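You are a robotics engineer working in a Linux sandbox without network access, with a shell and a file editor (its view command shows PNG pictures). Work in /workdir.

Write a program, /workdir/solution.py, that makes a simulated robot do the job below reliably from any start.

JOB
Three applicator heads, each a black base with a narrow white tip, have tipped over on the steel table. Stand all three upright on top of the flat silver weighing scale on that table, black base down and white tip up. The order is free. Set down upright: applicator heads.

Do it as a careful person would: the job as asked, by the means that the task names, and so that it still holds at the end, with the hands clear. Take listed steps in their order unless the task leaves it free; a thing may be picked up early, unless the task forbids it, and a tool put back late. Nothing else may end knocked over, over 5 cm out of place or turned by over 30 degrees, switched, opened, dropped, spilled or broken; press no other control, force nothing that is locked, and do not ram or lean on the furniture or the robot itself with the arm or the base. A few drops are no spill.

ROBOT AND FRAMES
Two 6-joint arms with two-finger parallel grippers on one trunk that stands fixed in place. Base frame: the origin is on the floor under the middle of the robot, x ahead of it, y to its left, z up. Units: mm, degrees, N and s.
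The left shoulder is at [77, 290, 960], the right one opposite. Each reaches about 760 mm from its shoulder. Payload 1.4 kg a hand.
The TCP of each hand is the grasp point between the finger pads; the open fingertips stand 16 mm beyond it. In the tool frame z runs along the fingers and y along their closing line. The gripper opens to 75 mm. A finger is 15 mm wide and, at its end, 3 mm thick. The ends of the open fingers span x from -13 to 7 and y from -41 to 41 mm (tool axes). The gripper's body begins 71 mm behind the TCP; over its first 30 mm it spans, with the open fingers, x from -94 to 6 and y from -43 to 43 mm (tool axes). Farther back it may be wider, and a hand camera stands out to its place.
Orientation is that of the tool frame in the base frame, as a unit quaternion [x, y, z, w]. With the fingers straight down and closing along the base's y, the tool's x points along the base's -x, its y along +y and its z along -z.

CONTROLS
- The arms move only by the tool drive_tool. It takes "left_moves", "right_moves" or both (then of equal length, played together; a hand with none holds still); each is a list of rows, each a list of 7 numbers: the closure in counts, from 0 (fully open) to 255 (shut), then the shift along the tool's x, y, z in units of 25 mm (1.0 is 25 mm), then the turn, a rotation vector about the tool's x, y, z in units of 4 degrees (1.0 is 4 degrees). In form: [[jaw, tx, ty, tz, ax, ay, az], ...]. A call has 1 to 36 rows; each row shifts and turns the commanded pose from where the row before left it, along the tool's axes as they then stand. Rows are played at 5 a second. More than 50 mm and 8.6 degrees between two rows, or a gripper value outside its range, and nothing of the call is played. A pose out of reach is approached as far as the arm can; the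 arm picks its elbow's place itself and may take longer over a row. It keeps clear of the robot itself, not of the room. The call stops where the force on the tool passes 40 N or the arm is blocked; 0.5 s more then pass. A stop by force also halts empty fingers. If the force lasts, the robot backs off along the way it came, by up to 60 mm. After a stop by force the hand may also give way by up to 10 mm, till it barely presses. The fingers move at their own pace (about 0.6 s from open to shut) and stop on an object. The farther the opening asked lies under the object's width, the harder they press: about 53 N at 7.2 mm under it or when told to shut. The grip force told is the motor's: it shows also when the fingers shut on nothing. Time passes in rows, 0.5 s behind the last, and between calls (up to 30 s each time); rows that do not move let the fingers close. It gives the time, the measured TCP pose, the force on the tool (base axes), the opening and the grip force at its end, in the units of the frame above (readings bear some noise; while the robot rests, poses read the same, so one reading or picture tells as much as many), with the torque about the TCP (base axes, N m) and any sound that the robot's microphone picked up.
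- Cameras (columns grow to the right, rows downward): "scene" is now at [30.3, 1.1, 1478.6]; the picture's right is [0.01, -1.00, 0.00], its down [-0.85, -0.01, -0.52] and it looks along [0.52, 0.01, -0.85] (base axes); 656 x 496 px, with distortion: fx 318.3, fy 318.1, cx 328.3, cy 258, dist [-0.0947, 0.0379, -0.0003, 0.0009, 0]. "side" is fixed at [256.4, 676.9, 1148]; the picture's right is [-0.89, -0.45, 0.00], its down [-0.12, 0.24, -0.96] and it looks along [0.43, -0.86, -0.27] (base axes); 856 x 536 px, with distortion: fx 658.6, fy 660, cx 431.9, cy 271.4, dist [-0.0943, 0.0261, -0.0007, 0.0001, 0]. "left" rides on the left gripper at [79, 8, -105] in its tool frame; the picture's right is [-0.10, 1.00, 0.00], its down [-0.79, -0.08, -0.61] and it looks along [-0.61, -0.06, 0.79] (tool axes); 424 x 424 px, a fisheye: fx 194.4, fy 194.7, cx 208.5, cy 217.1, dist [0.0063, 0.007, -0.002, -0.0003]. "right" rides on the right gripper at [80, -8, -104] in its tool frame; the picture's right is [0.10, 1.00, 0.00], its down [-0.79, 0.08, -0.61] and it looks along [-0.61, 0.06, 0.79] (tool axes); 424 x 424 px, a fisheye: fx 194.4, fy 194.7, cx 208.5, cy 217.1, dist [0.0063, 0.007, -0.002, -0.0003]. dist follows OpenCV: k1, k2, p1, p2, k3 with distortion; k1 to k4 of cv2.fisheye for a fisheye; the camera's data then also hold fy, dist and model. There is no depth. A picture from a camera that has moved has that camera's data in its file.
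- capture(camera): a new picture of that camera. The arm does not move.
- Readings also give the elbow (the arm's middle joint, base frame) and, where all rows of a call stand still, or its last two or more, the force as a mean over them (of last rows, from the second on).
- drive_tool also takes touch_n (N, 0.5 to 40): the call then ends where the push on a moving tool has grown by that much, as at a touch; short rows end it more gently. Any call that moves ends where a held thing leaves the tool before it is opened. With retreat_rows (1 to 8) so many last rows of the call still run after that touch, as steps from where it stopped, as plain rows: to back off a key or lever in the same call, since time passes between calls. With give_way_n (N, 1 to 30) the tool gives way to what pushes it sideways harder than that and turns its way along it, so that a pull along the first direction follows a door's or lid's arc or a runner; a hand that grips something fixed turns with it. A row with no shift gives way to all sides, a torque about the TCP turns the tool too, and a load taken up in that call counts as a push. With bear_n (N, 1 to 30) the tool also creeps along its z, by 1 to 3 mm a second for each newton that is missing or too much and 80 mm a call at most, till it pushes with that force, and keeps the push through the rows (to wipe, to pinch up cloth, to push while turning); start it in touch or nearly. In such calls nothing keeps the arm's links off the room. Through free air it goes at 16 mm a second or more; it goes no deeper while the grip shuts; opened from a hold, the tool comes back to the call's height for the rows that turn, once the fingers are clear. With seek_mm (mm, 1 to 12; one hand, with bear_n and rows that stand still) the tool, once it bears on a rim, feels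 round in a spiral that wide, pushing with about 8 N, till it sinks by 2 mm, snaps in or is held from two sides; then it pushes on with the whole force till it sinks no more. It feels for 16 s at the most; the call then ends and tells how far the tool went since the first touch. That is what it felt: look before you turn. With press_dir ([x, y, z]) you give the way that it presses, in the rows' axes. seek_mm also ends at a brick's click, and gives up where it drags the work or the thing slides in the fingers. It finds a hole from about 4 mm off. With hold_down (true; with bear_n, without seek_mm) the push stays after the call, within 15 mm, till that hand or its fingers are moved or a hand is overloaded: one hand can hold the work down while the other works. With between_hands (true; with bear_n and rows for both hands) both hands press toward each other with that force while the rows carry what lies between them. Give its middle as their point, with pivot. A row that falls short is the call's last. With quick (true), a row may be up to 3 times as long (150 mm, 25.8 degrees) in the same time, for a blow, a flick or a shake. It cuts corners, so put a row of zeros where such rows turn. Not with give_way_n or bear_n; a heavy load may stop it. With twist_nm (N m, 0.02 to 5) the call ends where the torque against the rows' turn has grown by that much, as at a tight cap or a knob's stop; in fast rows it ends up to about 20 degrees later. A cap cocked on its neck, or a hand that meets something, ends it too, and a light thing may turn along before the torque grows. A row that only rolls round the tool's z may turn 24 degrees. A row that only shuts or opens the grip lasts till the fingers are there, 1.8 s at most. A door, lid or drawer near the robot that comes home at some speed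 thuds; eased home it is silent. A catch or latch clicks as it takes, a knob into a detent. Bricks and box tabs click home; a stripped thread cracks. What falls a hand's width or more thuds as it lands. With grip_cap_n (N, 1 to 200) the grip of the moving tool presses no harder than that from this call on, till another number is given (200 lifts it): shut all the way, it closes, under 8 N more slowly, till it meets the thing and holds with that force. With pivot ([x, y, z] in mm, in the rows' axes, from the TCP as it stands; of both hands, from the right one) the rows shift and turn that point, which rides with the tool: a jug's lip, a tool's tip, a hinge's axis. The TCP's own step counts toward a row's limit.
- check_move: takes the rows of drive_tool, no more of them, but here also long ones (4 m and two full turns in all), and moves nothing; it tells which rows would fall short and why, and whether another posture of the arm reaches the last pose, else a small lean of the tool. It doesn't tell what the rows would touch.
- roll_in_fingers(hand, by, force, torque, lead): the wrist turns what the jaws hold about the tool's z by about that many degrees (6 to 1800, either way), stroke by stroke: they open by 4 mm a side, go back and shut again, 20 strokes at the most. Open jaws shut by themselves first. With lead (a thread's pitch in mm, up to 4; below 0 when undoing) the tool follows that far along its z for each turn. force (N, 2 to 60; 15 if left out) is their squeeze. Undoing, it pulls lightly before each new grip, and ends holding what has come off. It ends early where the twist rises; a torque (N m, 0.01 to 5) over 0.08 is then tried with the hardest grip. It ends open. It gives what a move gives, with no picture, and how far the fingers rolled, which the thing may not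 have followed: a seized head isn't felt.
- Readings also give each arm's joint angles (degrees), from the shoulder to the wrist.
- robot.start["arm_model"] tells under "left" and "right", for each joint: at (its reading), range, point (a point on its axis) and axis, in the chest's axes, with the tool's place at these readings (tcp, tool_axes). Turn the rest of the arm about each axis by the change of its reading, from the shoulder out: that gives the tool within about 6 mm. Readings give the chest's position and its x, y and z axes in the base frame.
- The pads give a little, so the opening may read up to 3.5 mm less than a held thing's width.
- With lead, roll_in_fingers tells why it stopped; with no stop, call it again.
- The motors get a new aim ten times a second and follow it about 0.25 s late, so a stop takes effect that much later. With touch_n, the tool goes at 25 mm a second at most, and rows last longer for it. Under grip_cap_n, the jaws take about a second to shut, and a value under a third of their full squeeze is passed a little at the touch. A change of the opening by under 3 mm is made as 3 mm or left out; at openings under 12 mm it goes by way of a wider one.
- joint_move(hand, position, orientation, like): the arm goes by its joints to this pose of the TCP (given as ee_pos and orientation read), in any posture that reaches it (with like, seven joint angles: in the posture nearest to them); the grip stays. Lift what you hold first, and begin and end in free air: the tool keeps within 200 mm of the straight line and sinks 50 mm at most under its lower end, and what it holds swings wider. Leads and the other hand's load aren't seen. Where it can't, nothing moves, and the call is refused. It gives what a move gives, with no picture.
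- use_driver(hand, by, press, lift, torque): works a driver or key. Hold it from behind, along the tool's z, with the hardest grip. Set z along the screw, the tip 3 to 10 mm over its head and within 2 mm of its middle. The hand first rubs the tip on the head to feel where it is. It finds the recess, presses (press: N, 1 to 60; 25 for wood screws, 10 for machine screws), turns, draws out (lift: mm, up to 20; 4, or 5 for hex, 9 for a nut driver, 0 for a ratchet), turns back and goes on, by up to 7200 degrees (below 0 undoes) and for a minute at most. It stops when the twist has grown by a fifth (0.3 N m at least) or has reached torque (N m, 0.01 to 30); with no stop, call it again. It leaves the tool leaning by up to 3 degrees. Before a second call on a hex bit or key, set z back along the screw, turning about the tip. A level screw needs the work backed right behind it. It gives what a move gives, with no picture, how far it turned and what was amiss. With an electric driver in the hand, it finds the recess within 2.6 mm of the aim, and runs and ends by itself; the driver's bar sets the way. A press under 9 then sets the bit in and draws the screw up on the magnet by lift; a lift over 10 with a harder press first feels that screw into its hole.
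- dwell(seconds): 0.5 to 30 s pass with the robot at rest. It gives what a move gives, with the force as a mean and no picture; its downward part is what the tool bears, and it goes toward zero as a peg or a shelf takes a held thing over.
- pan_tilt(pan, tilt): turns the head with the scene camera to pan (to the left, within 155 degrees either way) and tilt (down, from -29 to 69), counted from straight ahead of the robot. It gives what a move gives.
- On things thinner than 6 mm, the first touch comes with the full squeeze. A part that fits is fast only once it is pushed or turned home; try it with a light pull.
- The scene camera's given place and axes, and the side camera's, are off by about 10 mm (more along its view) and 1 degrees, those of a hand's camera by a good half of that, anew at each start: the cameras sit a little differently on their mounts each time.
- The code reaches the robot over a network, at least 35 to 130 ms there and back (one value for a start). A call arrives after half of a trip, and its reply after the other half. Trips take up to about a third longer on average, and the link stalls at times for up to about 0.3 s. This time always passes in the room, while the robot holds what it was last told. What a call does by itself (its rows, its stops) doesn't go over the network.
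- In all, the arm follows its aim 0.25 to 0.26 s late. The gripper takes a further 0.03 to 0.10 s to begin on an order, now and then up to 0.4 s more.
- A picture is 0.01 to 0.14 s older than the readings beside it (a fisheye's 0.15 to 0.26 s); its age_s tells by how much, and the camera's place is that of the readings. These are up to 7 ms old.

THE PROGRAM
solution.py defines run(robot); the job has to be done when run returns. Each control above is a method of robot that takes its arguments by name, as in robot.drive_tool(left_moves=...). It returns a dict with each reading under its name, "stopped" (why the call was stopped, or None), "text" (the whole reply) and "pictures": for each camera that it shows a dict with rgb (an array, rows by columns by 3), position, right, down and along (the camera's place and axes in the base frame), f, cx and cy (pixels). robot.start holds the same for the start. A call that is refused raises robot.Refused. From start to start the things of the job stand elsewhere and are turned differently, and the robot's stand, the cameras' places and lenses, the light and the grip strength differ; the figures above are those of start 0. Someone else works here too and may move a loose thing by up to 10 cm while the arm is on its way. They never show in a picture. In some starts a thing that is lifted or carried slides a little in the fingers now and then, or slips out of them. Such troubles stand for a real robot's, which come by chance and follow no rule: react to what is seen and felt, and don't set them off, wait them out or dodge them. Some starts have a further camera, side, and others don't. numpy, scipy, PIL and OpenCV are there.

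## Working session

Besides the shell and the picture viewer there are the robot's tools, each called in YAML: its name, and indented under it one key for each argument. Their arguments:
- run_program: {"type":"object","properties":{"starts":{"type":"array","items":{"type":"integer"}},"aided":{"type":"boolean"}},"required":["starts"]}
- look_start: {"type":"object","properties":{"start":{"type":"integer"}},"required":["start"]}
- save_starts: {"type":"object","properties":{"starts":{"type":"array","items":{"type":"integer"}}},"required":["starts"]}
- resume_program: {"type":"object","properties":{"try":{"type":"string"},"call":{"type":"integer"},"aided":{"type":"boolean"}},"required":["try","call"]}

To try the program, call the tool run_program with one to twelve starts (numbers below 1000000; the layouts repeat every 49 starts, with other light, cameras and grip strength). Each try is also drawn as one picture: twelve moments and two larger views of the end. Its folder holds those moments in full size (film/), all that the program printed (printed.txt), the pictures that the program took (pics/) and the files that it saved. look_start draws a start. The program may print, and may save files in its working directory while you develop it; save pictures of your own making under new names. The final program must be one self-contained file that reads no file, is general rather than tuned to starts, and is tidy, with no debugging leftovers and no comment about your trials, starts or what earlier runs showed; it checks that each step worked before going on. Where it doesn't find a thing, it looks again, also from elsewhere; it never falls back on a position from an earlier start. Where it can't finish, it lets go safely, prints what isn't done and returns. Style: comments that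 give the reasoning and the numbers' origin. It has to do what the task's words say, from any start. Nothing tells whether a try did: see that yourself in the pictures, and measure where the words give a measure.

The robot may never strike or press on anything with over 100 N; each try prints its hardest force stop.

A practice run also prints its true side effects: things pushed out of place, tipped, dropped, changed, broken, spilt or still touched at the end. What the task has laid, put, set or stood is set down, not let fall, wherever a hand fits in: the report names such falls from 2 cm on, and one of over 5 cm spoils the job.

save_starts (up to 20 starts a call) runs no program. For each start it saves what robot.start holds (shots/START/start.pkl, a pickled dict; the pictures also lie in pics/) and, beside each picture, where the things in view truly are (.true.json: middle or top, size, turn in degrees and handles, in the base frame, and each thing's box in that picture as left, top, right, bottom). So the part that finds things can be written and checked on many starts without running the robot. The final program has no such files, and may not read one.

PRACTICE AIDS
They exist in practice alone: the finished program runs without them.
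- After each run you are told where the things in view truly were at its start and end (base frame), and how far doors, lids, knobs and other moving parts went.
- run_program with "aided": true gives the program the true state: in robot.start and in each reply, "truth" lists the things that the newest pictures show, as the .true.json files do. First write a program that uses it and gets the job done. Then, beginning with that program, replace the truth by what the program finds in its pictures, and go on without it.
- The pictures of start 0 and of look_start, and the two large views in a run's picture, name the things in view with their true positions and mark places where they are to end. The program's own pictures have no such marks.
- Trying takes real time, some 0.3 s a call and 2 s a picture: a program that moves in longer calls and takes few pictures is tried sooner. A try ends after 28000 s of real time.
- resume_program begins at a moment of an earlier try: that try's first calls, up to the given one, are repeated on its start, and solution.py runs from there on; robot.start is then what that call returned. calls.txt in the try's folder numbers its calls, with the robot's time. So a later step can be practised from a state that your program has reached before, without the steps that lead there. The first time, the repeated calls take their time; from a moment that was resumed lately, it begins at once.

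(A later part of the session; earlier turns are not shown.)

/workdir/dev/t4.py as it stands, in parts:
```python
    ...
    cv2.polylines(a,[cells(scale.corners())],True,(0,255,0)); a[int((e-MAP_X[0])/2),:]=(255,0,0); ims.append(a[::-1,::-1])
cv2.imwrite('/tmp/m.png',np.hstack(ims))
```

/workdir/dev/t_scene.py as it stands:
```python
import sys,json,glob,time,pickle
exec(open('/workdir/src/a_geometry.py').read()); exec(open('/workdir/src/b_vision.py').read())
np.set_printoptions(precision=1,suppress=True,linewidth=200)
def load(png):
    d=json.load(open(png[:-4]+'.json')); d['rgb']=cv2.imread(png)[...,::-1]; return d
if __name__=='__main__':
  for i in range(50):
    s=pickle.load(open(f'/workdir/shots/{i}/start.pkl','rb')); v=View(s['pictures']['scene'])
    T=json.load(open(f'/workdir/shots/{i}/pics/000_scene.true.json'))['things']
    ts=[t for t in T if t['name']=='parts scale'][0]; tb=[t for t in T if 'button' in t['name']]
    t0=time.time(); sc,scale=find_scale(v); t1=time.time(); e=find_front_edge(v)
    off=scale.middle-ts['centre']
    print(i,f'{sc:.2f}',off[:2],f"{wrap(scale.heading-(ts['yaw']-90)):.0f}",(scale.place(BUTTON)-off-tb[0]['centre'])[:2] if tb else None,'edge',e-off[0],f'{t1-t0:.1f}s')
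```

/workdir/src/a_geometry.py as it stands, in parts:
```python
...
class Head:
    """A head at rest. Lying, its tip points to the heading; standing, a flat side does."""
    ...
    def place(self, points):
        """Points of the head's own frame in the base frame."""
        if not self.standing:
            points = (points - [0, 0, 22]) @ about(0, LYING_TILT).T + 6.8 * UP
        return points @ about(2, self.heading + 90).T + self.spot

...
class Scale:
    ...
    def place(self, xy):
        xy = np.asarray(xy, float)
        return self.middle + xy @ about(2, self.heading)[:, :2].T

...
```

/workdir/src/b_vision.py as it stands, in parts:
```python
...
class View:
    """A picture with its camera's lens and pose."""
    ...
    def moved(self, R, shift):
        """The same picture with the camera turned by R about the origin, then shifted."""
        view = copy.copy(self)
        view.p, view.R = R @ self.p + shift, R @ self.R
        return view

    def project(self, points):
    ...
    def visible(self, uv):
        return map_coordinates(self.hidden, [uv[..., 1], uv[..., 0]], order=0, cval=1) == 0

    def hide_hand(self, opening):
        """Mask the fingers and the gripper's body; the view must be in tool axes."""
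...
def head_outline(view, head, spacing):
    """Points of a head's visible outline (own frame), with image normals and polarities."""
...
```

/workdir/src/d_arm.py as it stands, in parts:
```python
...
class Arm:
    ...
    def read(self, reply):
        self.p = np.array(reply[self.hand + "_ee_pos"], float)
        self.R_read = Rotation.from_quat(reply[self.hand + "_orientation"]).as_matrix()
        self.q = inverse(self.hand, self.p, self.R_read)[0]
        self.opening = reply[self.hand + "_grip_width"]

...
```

```bash
cd /workdir/runs/007_start0; sed 's/\[(\[.*$//' printed.txt | cut -c1-150 | head -150
```

```text
[  1     4]      err [ 1.5  1.3 -0.5] [0.2 0.2 0. ] at [301.5 431.3 969.5] D330 w75.0 F [-2.8 -2.6 -2.2]
[  2     7]      err [ 1.  -1.4  0. ] [0.1 0.1 0.1] at [ 301.  -431.4  970. ] D331 w75.0 F [-2.5  2.2 -1.6]
[  4     8]    scale 0.96 [619.1  35.1] 7
[  4     8] SURVEY edge 492.0 ['[ 709.2 -130.9  800. ] h-87', '[ 607.3 -132.2  800. ] h-87', '[634.6 192.3 800. ] h-87'] 
[  5    14]      err [-0.  -0.4  2.7] [-0.2 -0.1 -0.5] at [ 552.3 -227.6  882.7] D445 w75.0 F [-4.9 -2.   0.8]
[  6    14]    fit 0.94 [ 606.4 -126.6  803.1] h-91 d [-0.9  5.6  3.1] tilt [ 0.4 -1.8] 
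[  6    14]    fit 0.51 [ 601.  -103.1  813.6] h102 STANDING d [-6.3 29.1 13.6] tilt [4.3 2.7] 
[  7    14]    scale near 0.96 [619.1  35.1] 7
[  7    14]    scale 0.96 [619.1  35.1] 7
[  7    14]   inspected right [ 606.4 -126.6  803.1] h-91 offset [-0.9  5.6  3.1] skew [ 0.4 -1.8  0. ]
[  7    14] FETCH right w43.7 tilt30 cost15 -> [567.1 -95.  803.1] h-90
[  8    18]      err [-0.9 -0.5 -3.5] [-0.4  0.4  0.1] at [ 601.6 -127.9  868.1] D497 w60.0 F [-6.8 -3.  -1.1]
[  9    18]    fit 0.95 [ 603.4 -129.1  800.7] h-90 d [-3.  -2.6 -2.4] tilt [-1.4 -0.2] 
[ 10    20]      err [1.6 2.2 1.5] [-0.1 -0.5  0. ] at [ 601.1 -127.9  842.7] D485 w60.0 F [ 5.2  2.7 -1.7]
[ 11    20]    fit 0.92 [ 603.8 -131.8  801.4] h-90 d [ 0.4 -2.7  0.7] tilt [0.2 0. ] 
[ 12    22]      err [1.7 1.5 2.3] [ 0.3 -0.7  0.1] at [ 601.6 -131.2  829.2] D480 w60.0 F [1.5 1.2 1.9]
[ 13    24]      err [ 0.5 -0.1  0.6] [ 0.1 -0.2 -0.1] at [ 600.4 -132.8  819.5] D479 w60.0 F [-6.3 -1.1  1.9]
[ 14    24]    fit 0.86 [ 604.2 -132.1  800. ] h-89 d [ 0.4 -0.2 -1.4] tilt [-1.1 -3.6] 
[ 14    24]   in place, miss [0.1 0.3 1. ] skew [-1.9 -5.6  0. ]
[ 15    27]    grip 0 -> 43.8
[ 16    28]      err [-0.6  0.  -1.5] [-0.   0.2  0.1] at [ 599.9 -134.1  836. ] D483 w43.8 F [-0.6 -0.1 -2.7]
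[ 17    30]      err [ 0.7 -0.2 -1.6] [0.1 0.  0.2] at [563.9 -96.1 840. ] D476 w43.8 F [1.9 0.8 0.7]
[ 18    32]      err [-0.4  0.   1.4] [-0.1 -0.1 -0.1] at [562.8 -95.9 831. ] D473 w43.8 F [-0.4  0.2  1.7]
[ 19    33]      err [0.7 0.4 0.7] [-0.  -0.1 -0.1] at [563.9 -95.5 826.3] D473 w43.8 F [ 0.5 -0.2  1.8]
[ 20    35]      err [-0.1  0.1 -0.1] [-0.   0.2 -0.1] at [563.1 -95.8 821.5] D472 w43.8 F [-1.2 -0.3  2. ]
[ 21    36]      err [0.8 0.3 2.6] [ 0.1  0.  -0. ] at [564.  -95.6 820.2] D472 w43.8 F [2.7 1.6 4.3]
[ 22    38]      err [0.9 0.3 6.3] [ 0.1  0.  -0. ] at [564.1 -95.6 819.9] D472 w43.8 F [2.8 1.6 5.1]
[ 23    39]      err [ 0.8  0.3 10.2] [-0.1 -0.2 -0.1] at [564.  -95.6 819.8] D471 w43.8 F [4.3 2.2 6.5]
[ 24    40]    touch True [ 1.  -0.6 -1.1]
[ 25    42]    grip 63.8 -> 63.8
[ 26    44]      err [-1.5 -0.5 -8.7] [-0.1  1.1 -0. ] at [547.7 -96.2 883.2] D477 w63.8 F [ 0.4  0.1 -0.7]
[ 27    48]      err [-0.8  0.9  3. ] [-0.1 -0.3 -0.1] at [ 299.2 -429.1  973. ] D330 w74.8 F [ 2.4 -1.2  1. ]
[ 28    48]    scale 0.96 [618.8  37. ] 7
[ 28    48] SURVEY edge 492.0 ['[ 709.3 -130.9  800. ] h-87', '[634.7 192.4 800. ] h-87', '[569.5 -97.7 800. ] h-88'] 
[ 29    54]      err [-0.9  0.6 -1.6] [ 0.1  0.3 -0.1] at [ 512.7 -186.4  881.5] D418 w74.8 F [-6.9 -2.2 -0.7]
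[ 30    54]    fit 0.75 [571.  -90.5 799.8] h-89 d [ 2.4  1.5 -3.3] tilt [-0.9 -1.8] 
[ 30    54]    fit 0.49 [577.3 -62.5 792.3] h-24 STANDING d [  8.7  29.5 -10.7] tilt [-2.  -1.6] 
[ 31    54]    scale near 0.97 [618.8  37. ] 7
[ 31    54]    scale 0.97 [618.8  37. ] 7
[ 31    54]   inspected right [571.  -90.5 799.8] h-89 offset [ 1.5  7.2 -0.2] skew [-0.9 -1.8  0. ]
[ 31    54] STAND right w30.6 tilt35 cost0
[ 31    54]   spot [634.5  10.7 817.8] az43 tilt55 inset50
[ 32    61]      err [ 1.5 -1.4  1.1] [-0.1 -0.7 -0. ] at [572.4 -88.1 866.6] D505 w56.8 F [-7.9 -1.   0.4]
[ 33    61]    fit 0.86 [566.  -96.5 801.6] h-91 d [-5.  -6.   1.8] tilt [0.9 0.1] 
[ 34    63]      err [-0.6  0.8 -3.4] [-0.   0.5  0.2] at [565.5 -91.9 835.9] D490 w56.8 F [ 6.4  0.  -1.4]
[ 35    63]    fit 0.83 [566.3 -98.1 804.3] h-91 d [ 0.3 -1.6  2.7] tilt [-0.5 -0.3] 
[ 36    65]      err [-0.8  0.1 -3.7] [-0.   0.1  0. ] at [565.6 -94.2 823.3] D489 w56.8 F [-1.6 -0.6  0.9]
[ 37    66]      err [-1.1  0.2  2.8] [0.  0.3 0.1] at [565.3 -94.1 821.8] D489 w56.8 F [-6.4  0.1  2.2]
[ 38    66]    fit 0.80 [565.5 -98.7 801.9] h-91 d [-0.8 -0.5 -2.3] tilt [-1.5 -0.3] 
[ 39    68]      err [ 1.5 -0.1  3.4] [-0.1 -0.3  0.2] at [566.8 -94.2 835.2] D491 w56.8 F [-0.4  0.5 -1.5]
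[ 40    70]      err [-1.  -0.5 -2.4] [ 0.   0.5 -0.2] at [564.5 -95.4 822.3] D489 w56.8 F [-3.7  0.5  1.4]
[ 41    71]      err [0.7 0.8 4.8] [ 0.6 -0.5  0.1] at [566.2 -94.1 821.5] D488 w56.8 F [-0.2  0.9  1.9]
[ 42    71]    fit 0.78 [565.4 -96.9 801.6] h-91 d [-0.1  1.8 -0.4] tilt [ 2.9 -1. ] 
[ 43    72]      err [ 1.3 -1.4 -2.4] [ 0.4 -0.3 -0.3] at [567.5 -95.5 829.1] D494 w56.8 F [-1.   0.1  0.5]
[ 44    74]      err [ 0.3 -1.5 -1.8] [ 0.4 -0.1 -0.2] at [565.8 -94.6 822.5] D493 w56.8 F [ 1.5 -1.   1.7]
[ 45    75]      err [5.9 0.6 6. ] [ 0.4 -1.4  0.1] at [571.4 -92.5 822.3] D495 w56.8 F [1.2 0.4 0.9]
[ 46    75]    fit 0.80 [565.2 -95.9 802.9] h-90 d [-0.2  1.   1.4] tilt [-1.8 -0.9] 
[ 47    77]      err [ 1.5 -0.1  4. ] [-0.1 -0.4  0.1] at [572.9 -92.6 836.3] D505 w56.8 F [-3.5  0.2  1.5]
[ 48    78]      err [-0.2  1.5  0.9] [ 0.4 -0.1 -0.1] at [565.  -90.6 826.6] D496 w56.8 F [ 8.8  0.5 -0.5]
[ 49    80]      err [ 1.3 -0.1  4.9] [ 0.3 -0.5 -0.2] at [566.5 -92.2 822.6] D496 w56.8 F [-6.3  0.7  1.8]
[ 50    80]    fit 0.81 [565.9 -98.3 802.1] h-90 d [ 0.7 -2.4 -0.8] tilt [-0.9 -0.4] 
[ 51    82]      err [-0.3  0.  -2.4] [-0.  -0.  -0.1] at [566.2 -92.2 830.2] D499 w56.8 F [-6.7  0.8  0.9]
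[ 52    83]      err [ 0.2 -0.2  0.4] [-0.   0.  -0.3] at [566.1 -94.7 825.2] D498 w56.8 F [0.8 0.3 1.2]
[ 53    84]      err [1.1 0.  6. ] [ 0.4 -0.2  0.2] at [567.  -94.5 822.8] D499 w56.8 F [-7.8  0.6  1.6]
[ 54    84]    fit 0.79 [566.  -98.6 801.8] h-91 d [ 0.2 -0.3 -0.3] tilt [-0.3 -0.5] 
[ 55    86]      err [0.6 0.3 0.7] [-0.2  0.  -0.1] at [567.6 -94.2 833.5] D501 w56.8 F [11.5 -0.2 -2.3]
[ 56    87]      err [-0.8 -0.7  1.6] [-0.1  0.   0.2] at [565.3 -95.5 826.1] D499 w56.8 F [ 7.5  0.1 -1.7]
[ 57    89]      err [-1.   1.6  6.9] [1.4 0.5 0.1] at [565.1 -93.2 823.4] D499 w56.6 F [4.6 0.5 3.6]
Setback: the fingers do not get into place.
[ 58    91]      err [ 0.6  0.1 -1.3] [-0.2  0.2  0.1] at [565.7 -93.1 857.1] D504 w56.8 F [ 2.8  0.4 -0.8]
[ 59    96]      err [ 3.6 -2.2  7.9] [-0.9 -1.7  0.2] at [ 303.6 -432.2  977.9] D332 w74.8 F [ 3.1 -0.1  2.3]
[ 60    96]    scale 0.96 [618.8  37. ] 7
[ 60    96] SURVEY edge 492.0 ['[ 709.3 -130.9  800. ] h-87', '[634.7 192.4 800. ] h-87', '[569.6 -97.6 800. ] h-88'] 
[ 61   102]      err [-3.8 -0.7 -5.6] [-0.4  1.2 -0. ] at [ 512.3 -186.2  874.2] D419 w74.8 F [-1.3  0.3  0. ]
[ 62   102]    fit 0.62 [569.9 -89.6 801.3] h-89 d [-1.2  0.9  1.6] tilt [ 0.3 -1.1] 
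[ 62   102]    fit 0.38 [560.7 -73.1 804.7] h-33 STANDING d [-10.4  17.4   4.9] tilt [-1.3  1.5] 
[ 63   102]    scale near 0.96 [618.8  37. ] 7
[ 63   102]    scale 0.96 [618.8  37. ] 7
[ 63   102]   inspected right [569.9 -89.6 801.3] h-89 offset [0.3 8.1 1.3] skew [ 0.3 -1.1  0. ]
[ 63   102] STAND right w30.6 tilt35 cost0
[ 63   102]   spot [633.3  11.6 819.3] az44 tilt55 inset50
[ 64   109]      err [-2.2  0.1 -1.7] [-0.   0.4  0.2] at [567.7 -85.7 865.4] D503 w55.0 F [-8.2 -0.1 -0.4]
[ 65   109]    fit 0.84 [566.4 -97.6 802.8] h-91 d [-3.5 -8.   1.5] tilt [-0.8 -0.7] 
[ 66   111]      err [-0.   0.3 -0.4] [0.  0.4 0.2] at [566.5 -93.5 840.2] D491 w55.0 F [ 7.4  0.5 -1.4]
[ 67   111]    fit 0.82 [565.8 -98.7 804.6] h-92 d [-0.6 -1.1  1.8] tilt [-0.6  0.4] 
[ 68   113]      err [0.4 0.7 1.6] [ 0.1 -0.2  0. ] at [566.4 -94.2 828.9] D485 w55.0 F [ 7.3  1.1 -1.2]
[ 69   115]      err [0.8 0.6 2. ] [ 0.6 -0.3 -0.1] at [566.8 -94.3 821.3] D484 w55.0 F [ 2.8 -0.2  2.7]
[ 70   115]    fit 0.77 [565.9 -98.9 802.7] h-91 d [ 0.  -0.2 -1.9] tilt [-0.2 -1.1] 
[ 71   116]      err [-0.9 -0.9 -3.2] [-0.2  0.1 -0.3] at [565.9 -95.2 828.1] D490 w55.0 F [-4.6 -0.1  0. ]
[ 72   118]      err [4.9 1.1 3. ] [ 0.2 -1.2  0.2] at [570.8 -94.  828.4] D492 w55.0 F [-1.2 -0.2  1.8]
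[ 73   119]      err [3.4 1.7 4.1] [ 1.6 -0.7 -0.2] at [569.3 -93.4 821.5] D489 w55.0 F [-0.8  0.6  3.3]
[ 74   119]    fit 0.75 [565.3 -97.9 802.4] h-90 d [-0.6  1.  -0.3] tilt [-0.8 -0.5] 
[ 75   121]      err [0.4 1.2 5. ] [ 0.6 -0.1  0. ] at [569.7 -92.2 836.5] D497 w55.0 F [-8.5 -0.4  1. ]
[ 76   122]      err [-0.4 -0.6 -1.8] [-0.4 -0.5  0.2] at [564.9 -94.7 823.3] D491 w55.0 F [ 8.9  0.4 -1.9]
[ 77   124]      err [3.9 0.1 5. ] [ 0.2 -0.7 -0.5] at [569.2 -94.  822.1] D492 w55.0 F [-3.2  0.1  0.9]
[ 78   124]    fit 0.76 [565.4 -96.9 802.1] h-91 d [ 0.2  1.  -0.3] tilt [ 2.9 -0.7] 
[ 79   126]      err [ 1.4 -0.1 -0.4] [0. 0. 0.] at [570.6 -94.1 831.7] D502 w55.0 F [ 3.5 -0.7  0.1]
[ 80   127]      err [ 0.9 -0.4 -0.9] [-0.   0.1 -0.3] at [566.4 -93.5 823.9] D496 w55.0 F [ 8.5  0.  -0.2]
[ 81   129]      err [1.1 0.2 5.7] [ 0.  -0.5  0.1] at [566.6 -92.9 822.5] D496 w55.0 F [ 3.2 -0.5  2.7]
[ 82   129]    fit 0.80 [565.1 -95.8 803. ] h-90 d [-0.3  1.1  0.9] tilt [-1.8 -0.6] 
[ 83   130]      err [ 0.5 -0.2  2.1] [ 0.  -0.1  0.1] at [567.1 -93.1 834.6] D500 w55.0 F [-6.7 -0.3  0. ]
[ 84   132]      err [0.4 1.1 0.1] [-0.   0.4 -0.2] at [565.5 -90.9 825.9] D499 w55.0 F [ 7.3  0.2 -0.8]
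[ 85   133]      err [1.6 0.2 4.5] [ 1.3 -0.7  0.2] at [566.7 -91.8 822.3] D496 w55.0 F [-5.8  0.   3.5]
[ 86   133]    fit 0.76 [565.1 -96.7 802.2] h-91 d [ 0.  -0.9 -0.8] tilt [ 0.8 -0.5] 
[ 87   135]      err [-1.1  0.2 -3.2] [-0.1  0.2 -0.2] at [565.6 -91.6 829.1] D500 w55.0 F [-5.7 -0.8 -0.3]
[ 88   136]      err [-0.2 -0.1 -1.6] [ 0.3 -0.  -0.3] at [565.  -93.  823.3] D497 w55.0 F [4.6 0.5 0.8]
[ 89   138]      err [-0.4  0.5  6.4] [0.2 0.1 0.1] at [564.8 -92.4 823.3] D499 w55.0 F [-7.5 -1.7  1.4]
Setback: the fingers do not get into place.
[ 90   140]      err [ 0.1 -0.1 -0.9] [-0.2 -0.   0.1] at [564.9 -92.5 857.4] D503 w55.0 F [ 0.2 -0.3 -1.7]
[ 91   144]      err [ 1.  -0.1  3.8] [-0.6 -0.7 -0.1] at [ 301.  -430.1  973.8] D330 w75.0 F [ 2.6 -1.   1.6]
[ 92   144]    scale 0.97 [618.8  37. ] 7
[ 92   144] SURVEY edge 492.0 ['[ 709.3 -131.   800. ] h-87', '[634.7 192.4 800. ] h-87', '[569.6 -97.7 800. ] h-88'] 
[ 93   150]      err [-1.4 -0.3 -0.9] [-0.1  0.4 -0.2] at [ 513.5 -184.9  880.4] D419 w75.0 F [-5.1 -1.1 -0.4]
[ 94   150]    fit 0.75 [570.7 -91.3 801.3] h-89 d [ 0.8 -1.7 -0. ] tilt [-0.5 -2.2] 
[ 94   150]    fit 0.49 [582.2 -52.5 786.5] h-58 STANDING d [ 12.3  37.1 -14.8] tilt [0.4 1.1] 
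[ 95   150]    scale near 0.97 [618.8  37. ] 7
[ 95   150]    scale 0.97 [618.8  37. ] 7
[ 95   150]   inspected right [570.7 -91.3 801.3] h-89 offset [1.2 6.3 1.3] skew [-0.5 -2.2  0. ]
[ 95   150] FETCH right w30.6 tilt40 cost6 -> [557.2 -95.  801.3] h-90
[ 96   155]      err [-1.   0.2  1.1] [ 0.2 -0.   0.1] at [568.5 -83.6 869.1] D499 w57.0 F [-6.2 -0.8 -0.3]
[ 97   155]    fit 0.64 [562.7 -81.6 795. ] h-91 d [-8.1  9.7 -6.3] tilt [6.7 0.7] 
[ 98   158]      err [ 0.3 -0.8 -0.8] [0.5 0.4 0.1] at [562.  -74.8 833. ] D490 w57.0 F [7.5 0.8 2.5]
[ 99   158]    fit 0.64 [561.4 -85.1 796.9] h-95 d [-1.2 -3.5  1.8] tilt [8.2 2.3] 
[100   160]      err [-0.7  2.4 15.1] [ 0.8 -0.2 -0.3] at [560.3 -75.  835.7] D483 w57.1 F [4.  1.3 5.6]
[101   162]      err [-0.   1.  21.7] [ 0.9 -0.4 -0.3] at [561.  -76.4 834.3] D482 w57.1 F [-0.4 -0.6 10.1]
[102   162]    fit 0.60 [563.1 -89.6 794.1] h-94 d [ 1.7 -4.5 -2.8] tilt [-4.1 -1.4] 
[103   164]      err [ 5.3  3.  14.9] [ 1.2 -1.3 -0.2] at [567.8 -79.  832.7] D485 w57.0 F [-6.9 -2.6  3.3]
[104   166]      err [ 3.6  2.7 10.5] [ 0.8 -1.2 -0.1] at [566.1 -79.3 820.3] D483 w57.0 F [-1.  -0.4  8.5]
[105   166]    fit 0.71 [561.7 -86.7 795.7] h-97 d [-1.4  2.9  1.7] tilt [5.4 2.1] 
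[106   168]      err [-2.  -1.8 -2.5] [-1.1  0.3  0.3] at [564.1 -81.1 827.8] D486 w57.0 F [-5.6 -2.4 -0.1]
[107   170]      err [ 3.1 -1.1  3.6] [-0.2 -0.7 -0.1] at [564.6 -80.1 823.1] D480 w57.0 F [4.5 0.9 4.7]
[108   171]      err [ 2.8 -1.2 10.6] [ 0.1 -1.  -0.4] at [564.3 -80.2 822.1] D478 w57.0 F [-3.7 -2.7  7.6]
[109   171]    fit 0.67 [561.2 -82.5 794.5] h-98 d [-0.5  4.1 -1.2] tilt [3.7 1.7] 
[110   173]      err [ 0.1 -0.7 -0.5] [ 0.   0.2 -0.1] at [564.4 -80.9 831.6] D482 w57.0 F [2.8 0.8 1.1]
[111   175]      err [ 2.1 -5.7  5.1] [-0.1 -0.1 -0.5] at [563.3 -80.6 823.4] D477 w57.0 F [ 4.7 -1.   7.1]
[112   177]      err [ 1.8 -5.2 12.7] [-0.3 -0.  -0.7] at [563.  -80.1 823. ] D477 w57.0 F [-1.2 -3.3  9.7]
[113   177]    fit 0.70 [562.2 -92.6 798.5] h-93 d [  1.  -10.1   4. ] tilt [-15.8  -5.5] 
[114   179]      err [ -3.8  -2.4 -10.4] [-0.5  1.1 -0.1] at [559.2 -82.5 822.6] D484 w57.0 F [-7.  -1.4  0.7]
[115   180]      err [ 1.4  2.  -2.4] [ 0.5 -0.1  0.3] at [562.9 -83.  819.9] D482 w56.9 F [3.9 1.7 2.7]
[116   181]      err [1.3 1.8 5.1] [ 0.7 -0.5  0. ] at [562.8 -83.2 819.4] D479 w56.9 F [2.5 0.7 3.3]
[117   181]    fit 0.59 [562.9 -97.2 803.1] h-89 d [ 0.7 -4.5  4.5] tilt [-8.6  0.8] 
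[118   183]      err [-0.7 -0.4 -5.4] [-0.2  0.2  0.1] at [562.1 -83.6 824. ] D474 w57.0 F [2.  0.3 0.7]
[119   184]      err [-1.8  2.6 -5.9] [0.5 0.2 0.3] at [559.9 -87.  820.9] D471 w57.0 F [5.7 1.5 0.4]
[120   186]      err [3.  1.1 1.3] [ 0.2 -0.7  0.1] at [564.7 -88.5 820.1] D472 w57.0 F [-3.3  0.8  1.4]
Setback: the fingers do not get into place.
[121   188]      err [-1.2 -1.8 -8.4] [-0.4  1.  -0.2] at [563.5 -90.3 846.7] D479 w57.0 F [ 0.5  0.8 -1.7]
[122   193]      err [-0.2  0.7  0.9] [-0.5 -0.6 -0.2] at [ 299.8 -429.3  970.9] D327 w75.0 F [ 2.1 -1.   0.8]
[123   193]    scale 0.96 [618.8  37. ] 7
[123   193] SURVEY edge 492.0 ['[ 709.3 -130.9  800. ] h-87', '[634.7 192.4 800. ] h-87', '[569.6 -97.6 800. ] h-88'] 
[124   199]      err [-1.4  2.8 -4.6] [-0.1  0.1  0.3] at [ 514.4 -183.5  876.7] D418 w75.0 F [-4.9 -2.3 -0.7]
```

```bash
cd /workdir/dev; cat > show.py <<'E'
from t_scene import *
def snaps(run):
    S=pickle.load(open(f'/workdir/runs/{run}/snaps.pkl','rb')); import os
    files=sorted(f for f in os.listdir(f'/workdir/runs/{run}/pics') if f.endswith('.png') and not f.startswith('000') and ('left' in f or 'right' in f))
    by={int(f.split('_')[0]):f for f in files}
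    out={}
    for s in S:
        if s['n'] in by: s['file']=f"/workdir/runs/{run}/pics/{by[s['n']]}"; out[s['n']]=s
    return out
def view_of(s,R=None):
    v=View(load(s['file'])); v.p,v.R=s['mount']; v.hide_hand(s['w']); return v.moved(s['R'] if R is None else R,s['p'])
def tile(v,head,txt,size=130,k=3):
    P,n,pol=head_outline(v,head,2.0); uv=v.project(head.place(P)); m=np.round(uv.mean(0))
    img=(255*(v.rgb[...,::-1]/255.)**0.6).astype(np.uint8)
    a=cv2.resize(cv2.getRectSubPix(img,(size+1,size+1),tuple(m)),None,fx=k,fy=k,interpolation=cv2.INTER_CUBIC)
    for u,vis in zip(uv,v.visible(uv)): cv2.circle(a,tuple(np.round((u-m+size/2)*k+(k-1)/2).astype(int).tolist()),1 if vis else 0,(0,0,255) if vis else (255,0,0),-1)
    cv2.putText(a,txt,(3,12),0,0.45,(0,255,255)); return a
def sheet(ims,cols=4):
    while len(ims)%cols: ims.append(np.zeros_like(ims[0]))
    cv2.imwrite('/tmp/m.png',np.vstack([np.hstack(ims[i:i+cols]) for i in range(0,len(ims),cols)]))
if __name__=='__main__':
    S=snaps(sys.argv[1]); ims=[]
    for n in map(int,sys.argv[2:]):
        s=S[n]; f=max(s['fits'],key=lambda f:f[0]); v=view_of(s,f[4]@s['R'])
        ims.append(tile(v,Head(f[1],f[2],f[3]),f'{n} {f[0]:.2f}'))
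    sheet(ims)
E
python3 show.py 007_start0 6 9 14 30 33 35 38 42 62 97 102 113; ls /workdir/runs/007_start0/pics | head -20
```

```text
000_left.json
000_left.png
000_right.json
000_right.png
000_scene.json
000_scene.png
000_side.json
000_side.png
005_scene.json
005_scene.png
008_right.json
008_right.png
009_scene.json
009_scene.png
011_right.json
011_right.png
013_right.json
013_right.png
017_right.json
017_right.pngTraceback (most recent call last):
  File "/workdir/dev/show.py", line 24, in <module>
    s=S[n]; f=max(s['fits'],key=lambda f:f[0]); v=view_of(s,f[4]@s['R'])
      ~^^^
KeyError: 6
```

View /tmp/m.png

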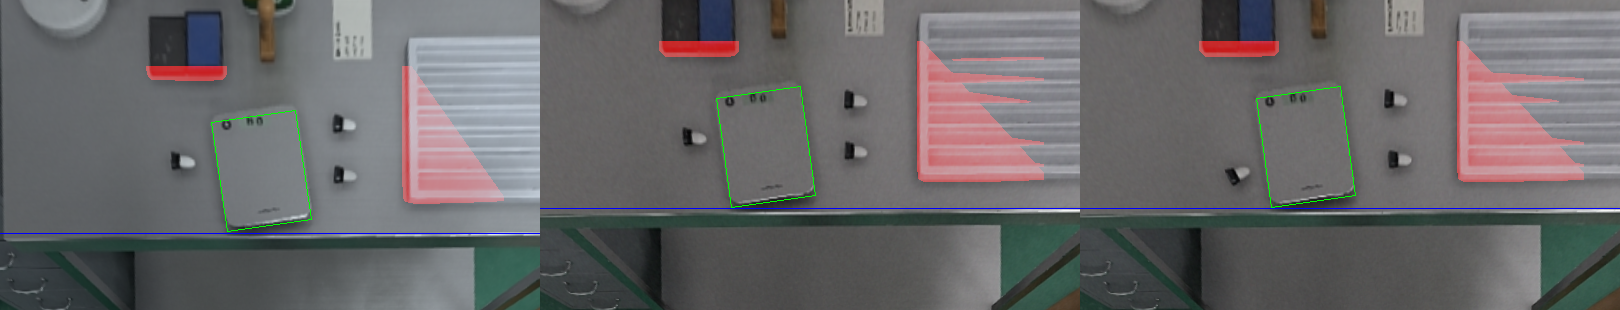

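```bash
cd /workdir/dev; python3 - <<'E'
s=open('show.py').read()
a=s.index("    by={"); b=s.index("    return out")
s=s[:a]+'''    out={}
    print(len(S),len(files))
    for s,f in zip(S,files[len(files)-len(S):] if len(files)>len(S)+1 else files): s['file']=f"/workdir/runs/{run}/pics/{f}"; out[s['n']]=s
'''+s[b:]
s=s.replace("('left' in f or 'right' in f))","('left' in f or 'right' in f)); files.sort(key=lambda f:int(f.split('_')[0]))")
open('show.py','w').write(s)
E
ls ../runs/007_start0/pics | tail -5; head -12 ../runs/007_start0/calls.txt | cut -c1-200; python3 show.py 007_start0 6 9 14 30 33 35 38 42 62 97 102 113
```

```text
707_scene.png
709_right.json
709_right.png
710_scene.json
710_scene.png
1 3.9 s drive_tool
2 7.1 s drive_tool
3 8.3 s pan_tilt
4 8.5 s capture
5 14.2 s drive_tool
6 14.4 s capture
7 15.3 s capture
8 18.0 s drive_tool
9 18.1 s capture
10 20.1 s drive_tool
11 20.2 s capture
12 21.9 s drive_tool
152 152
```

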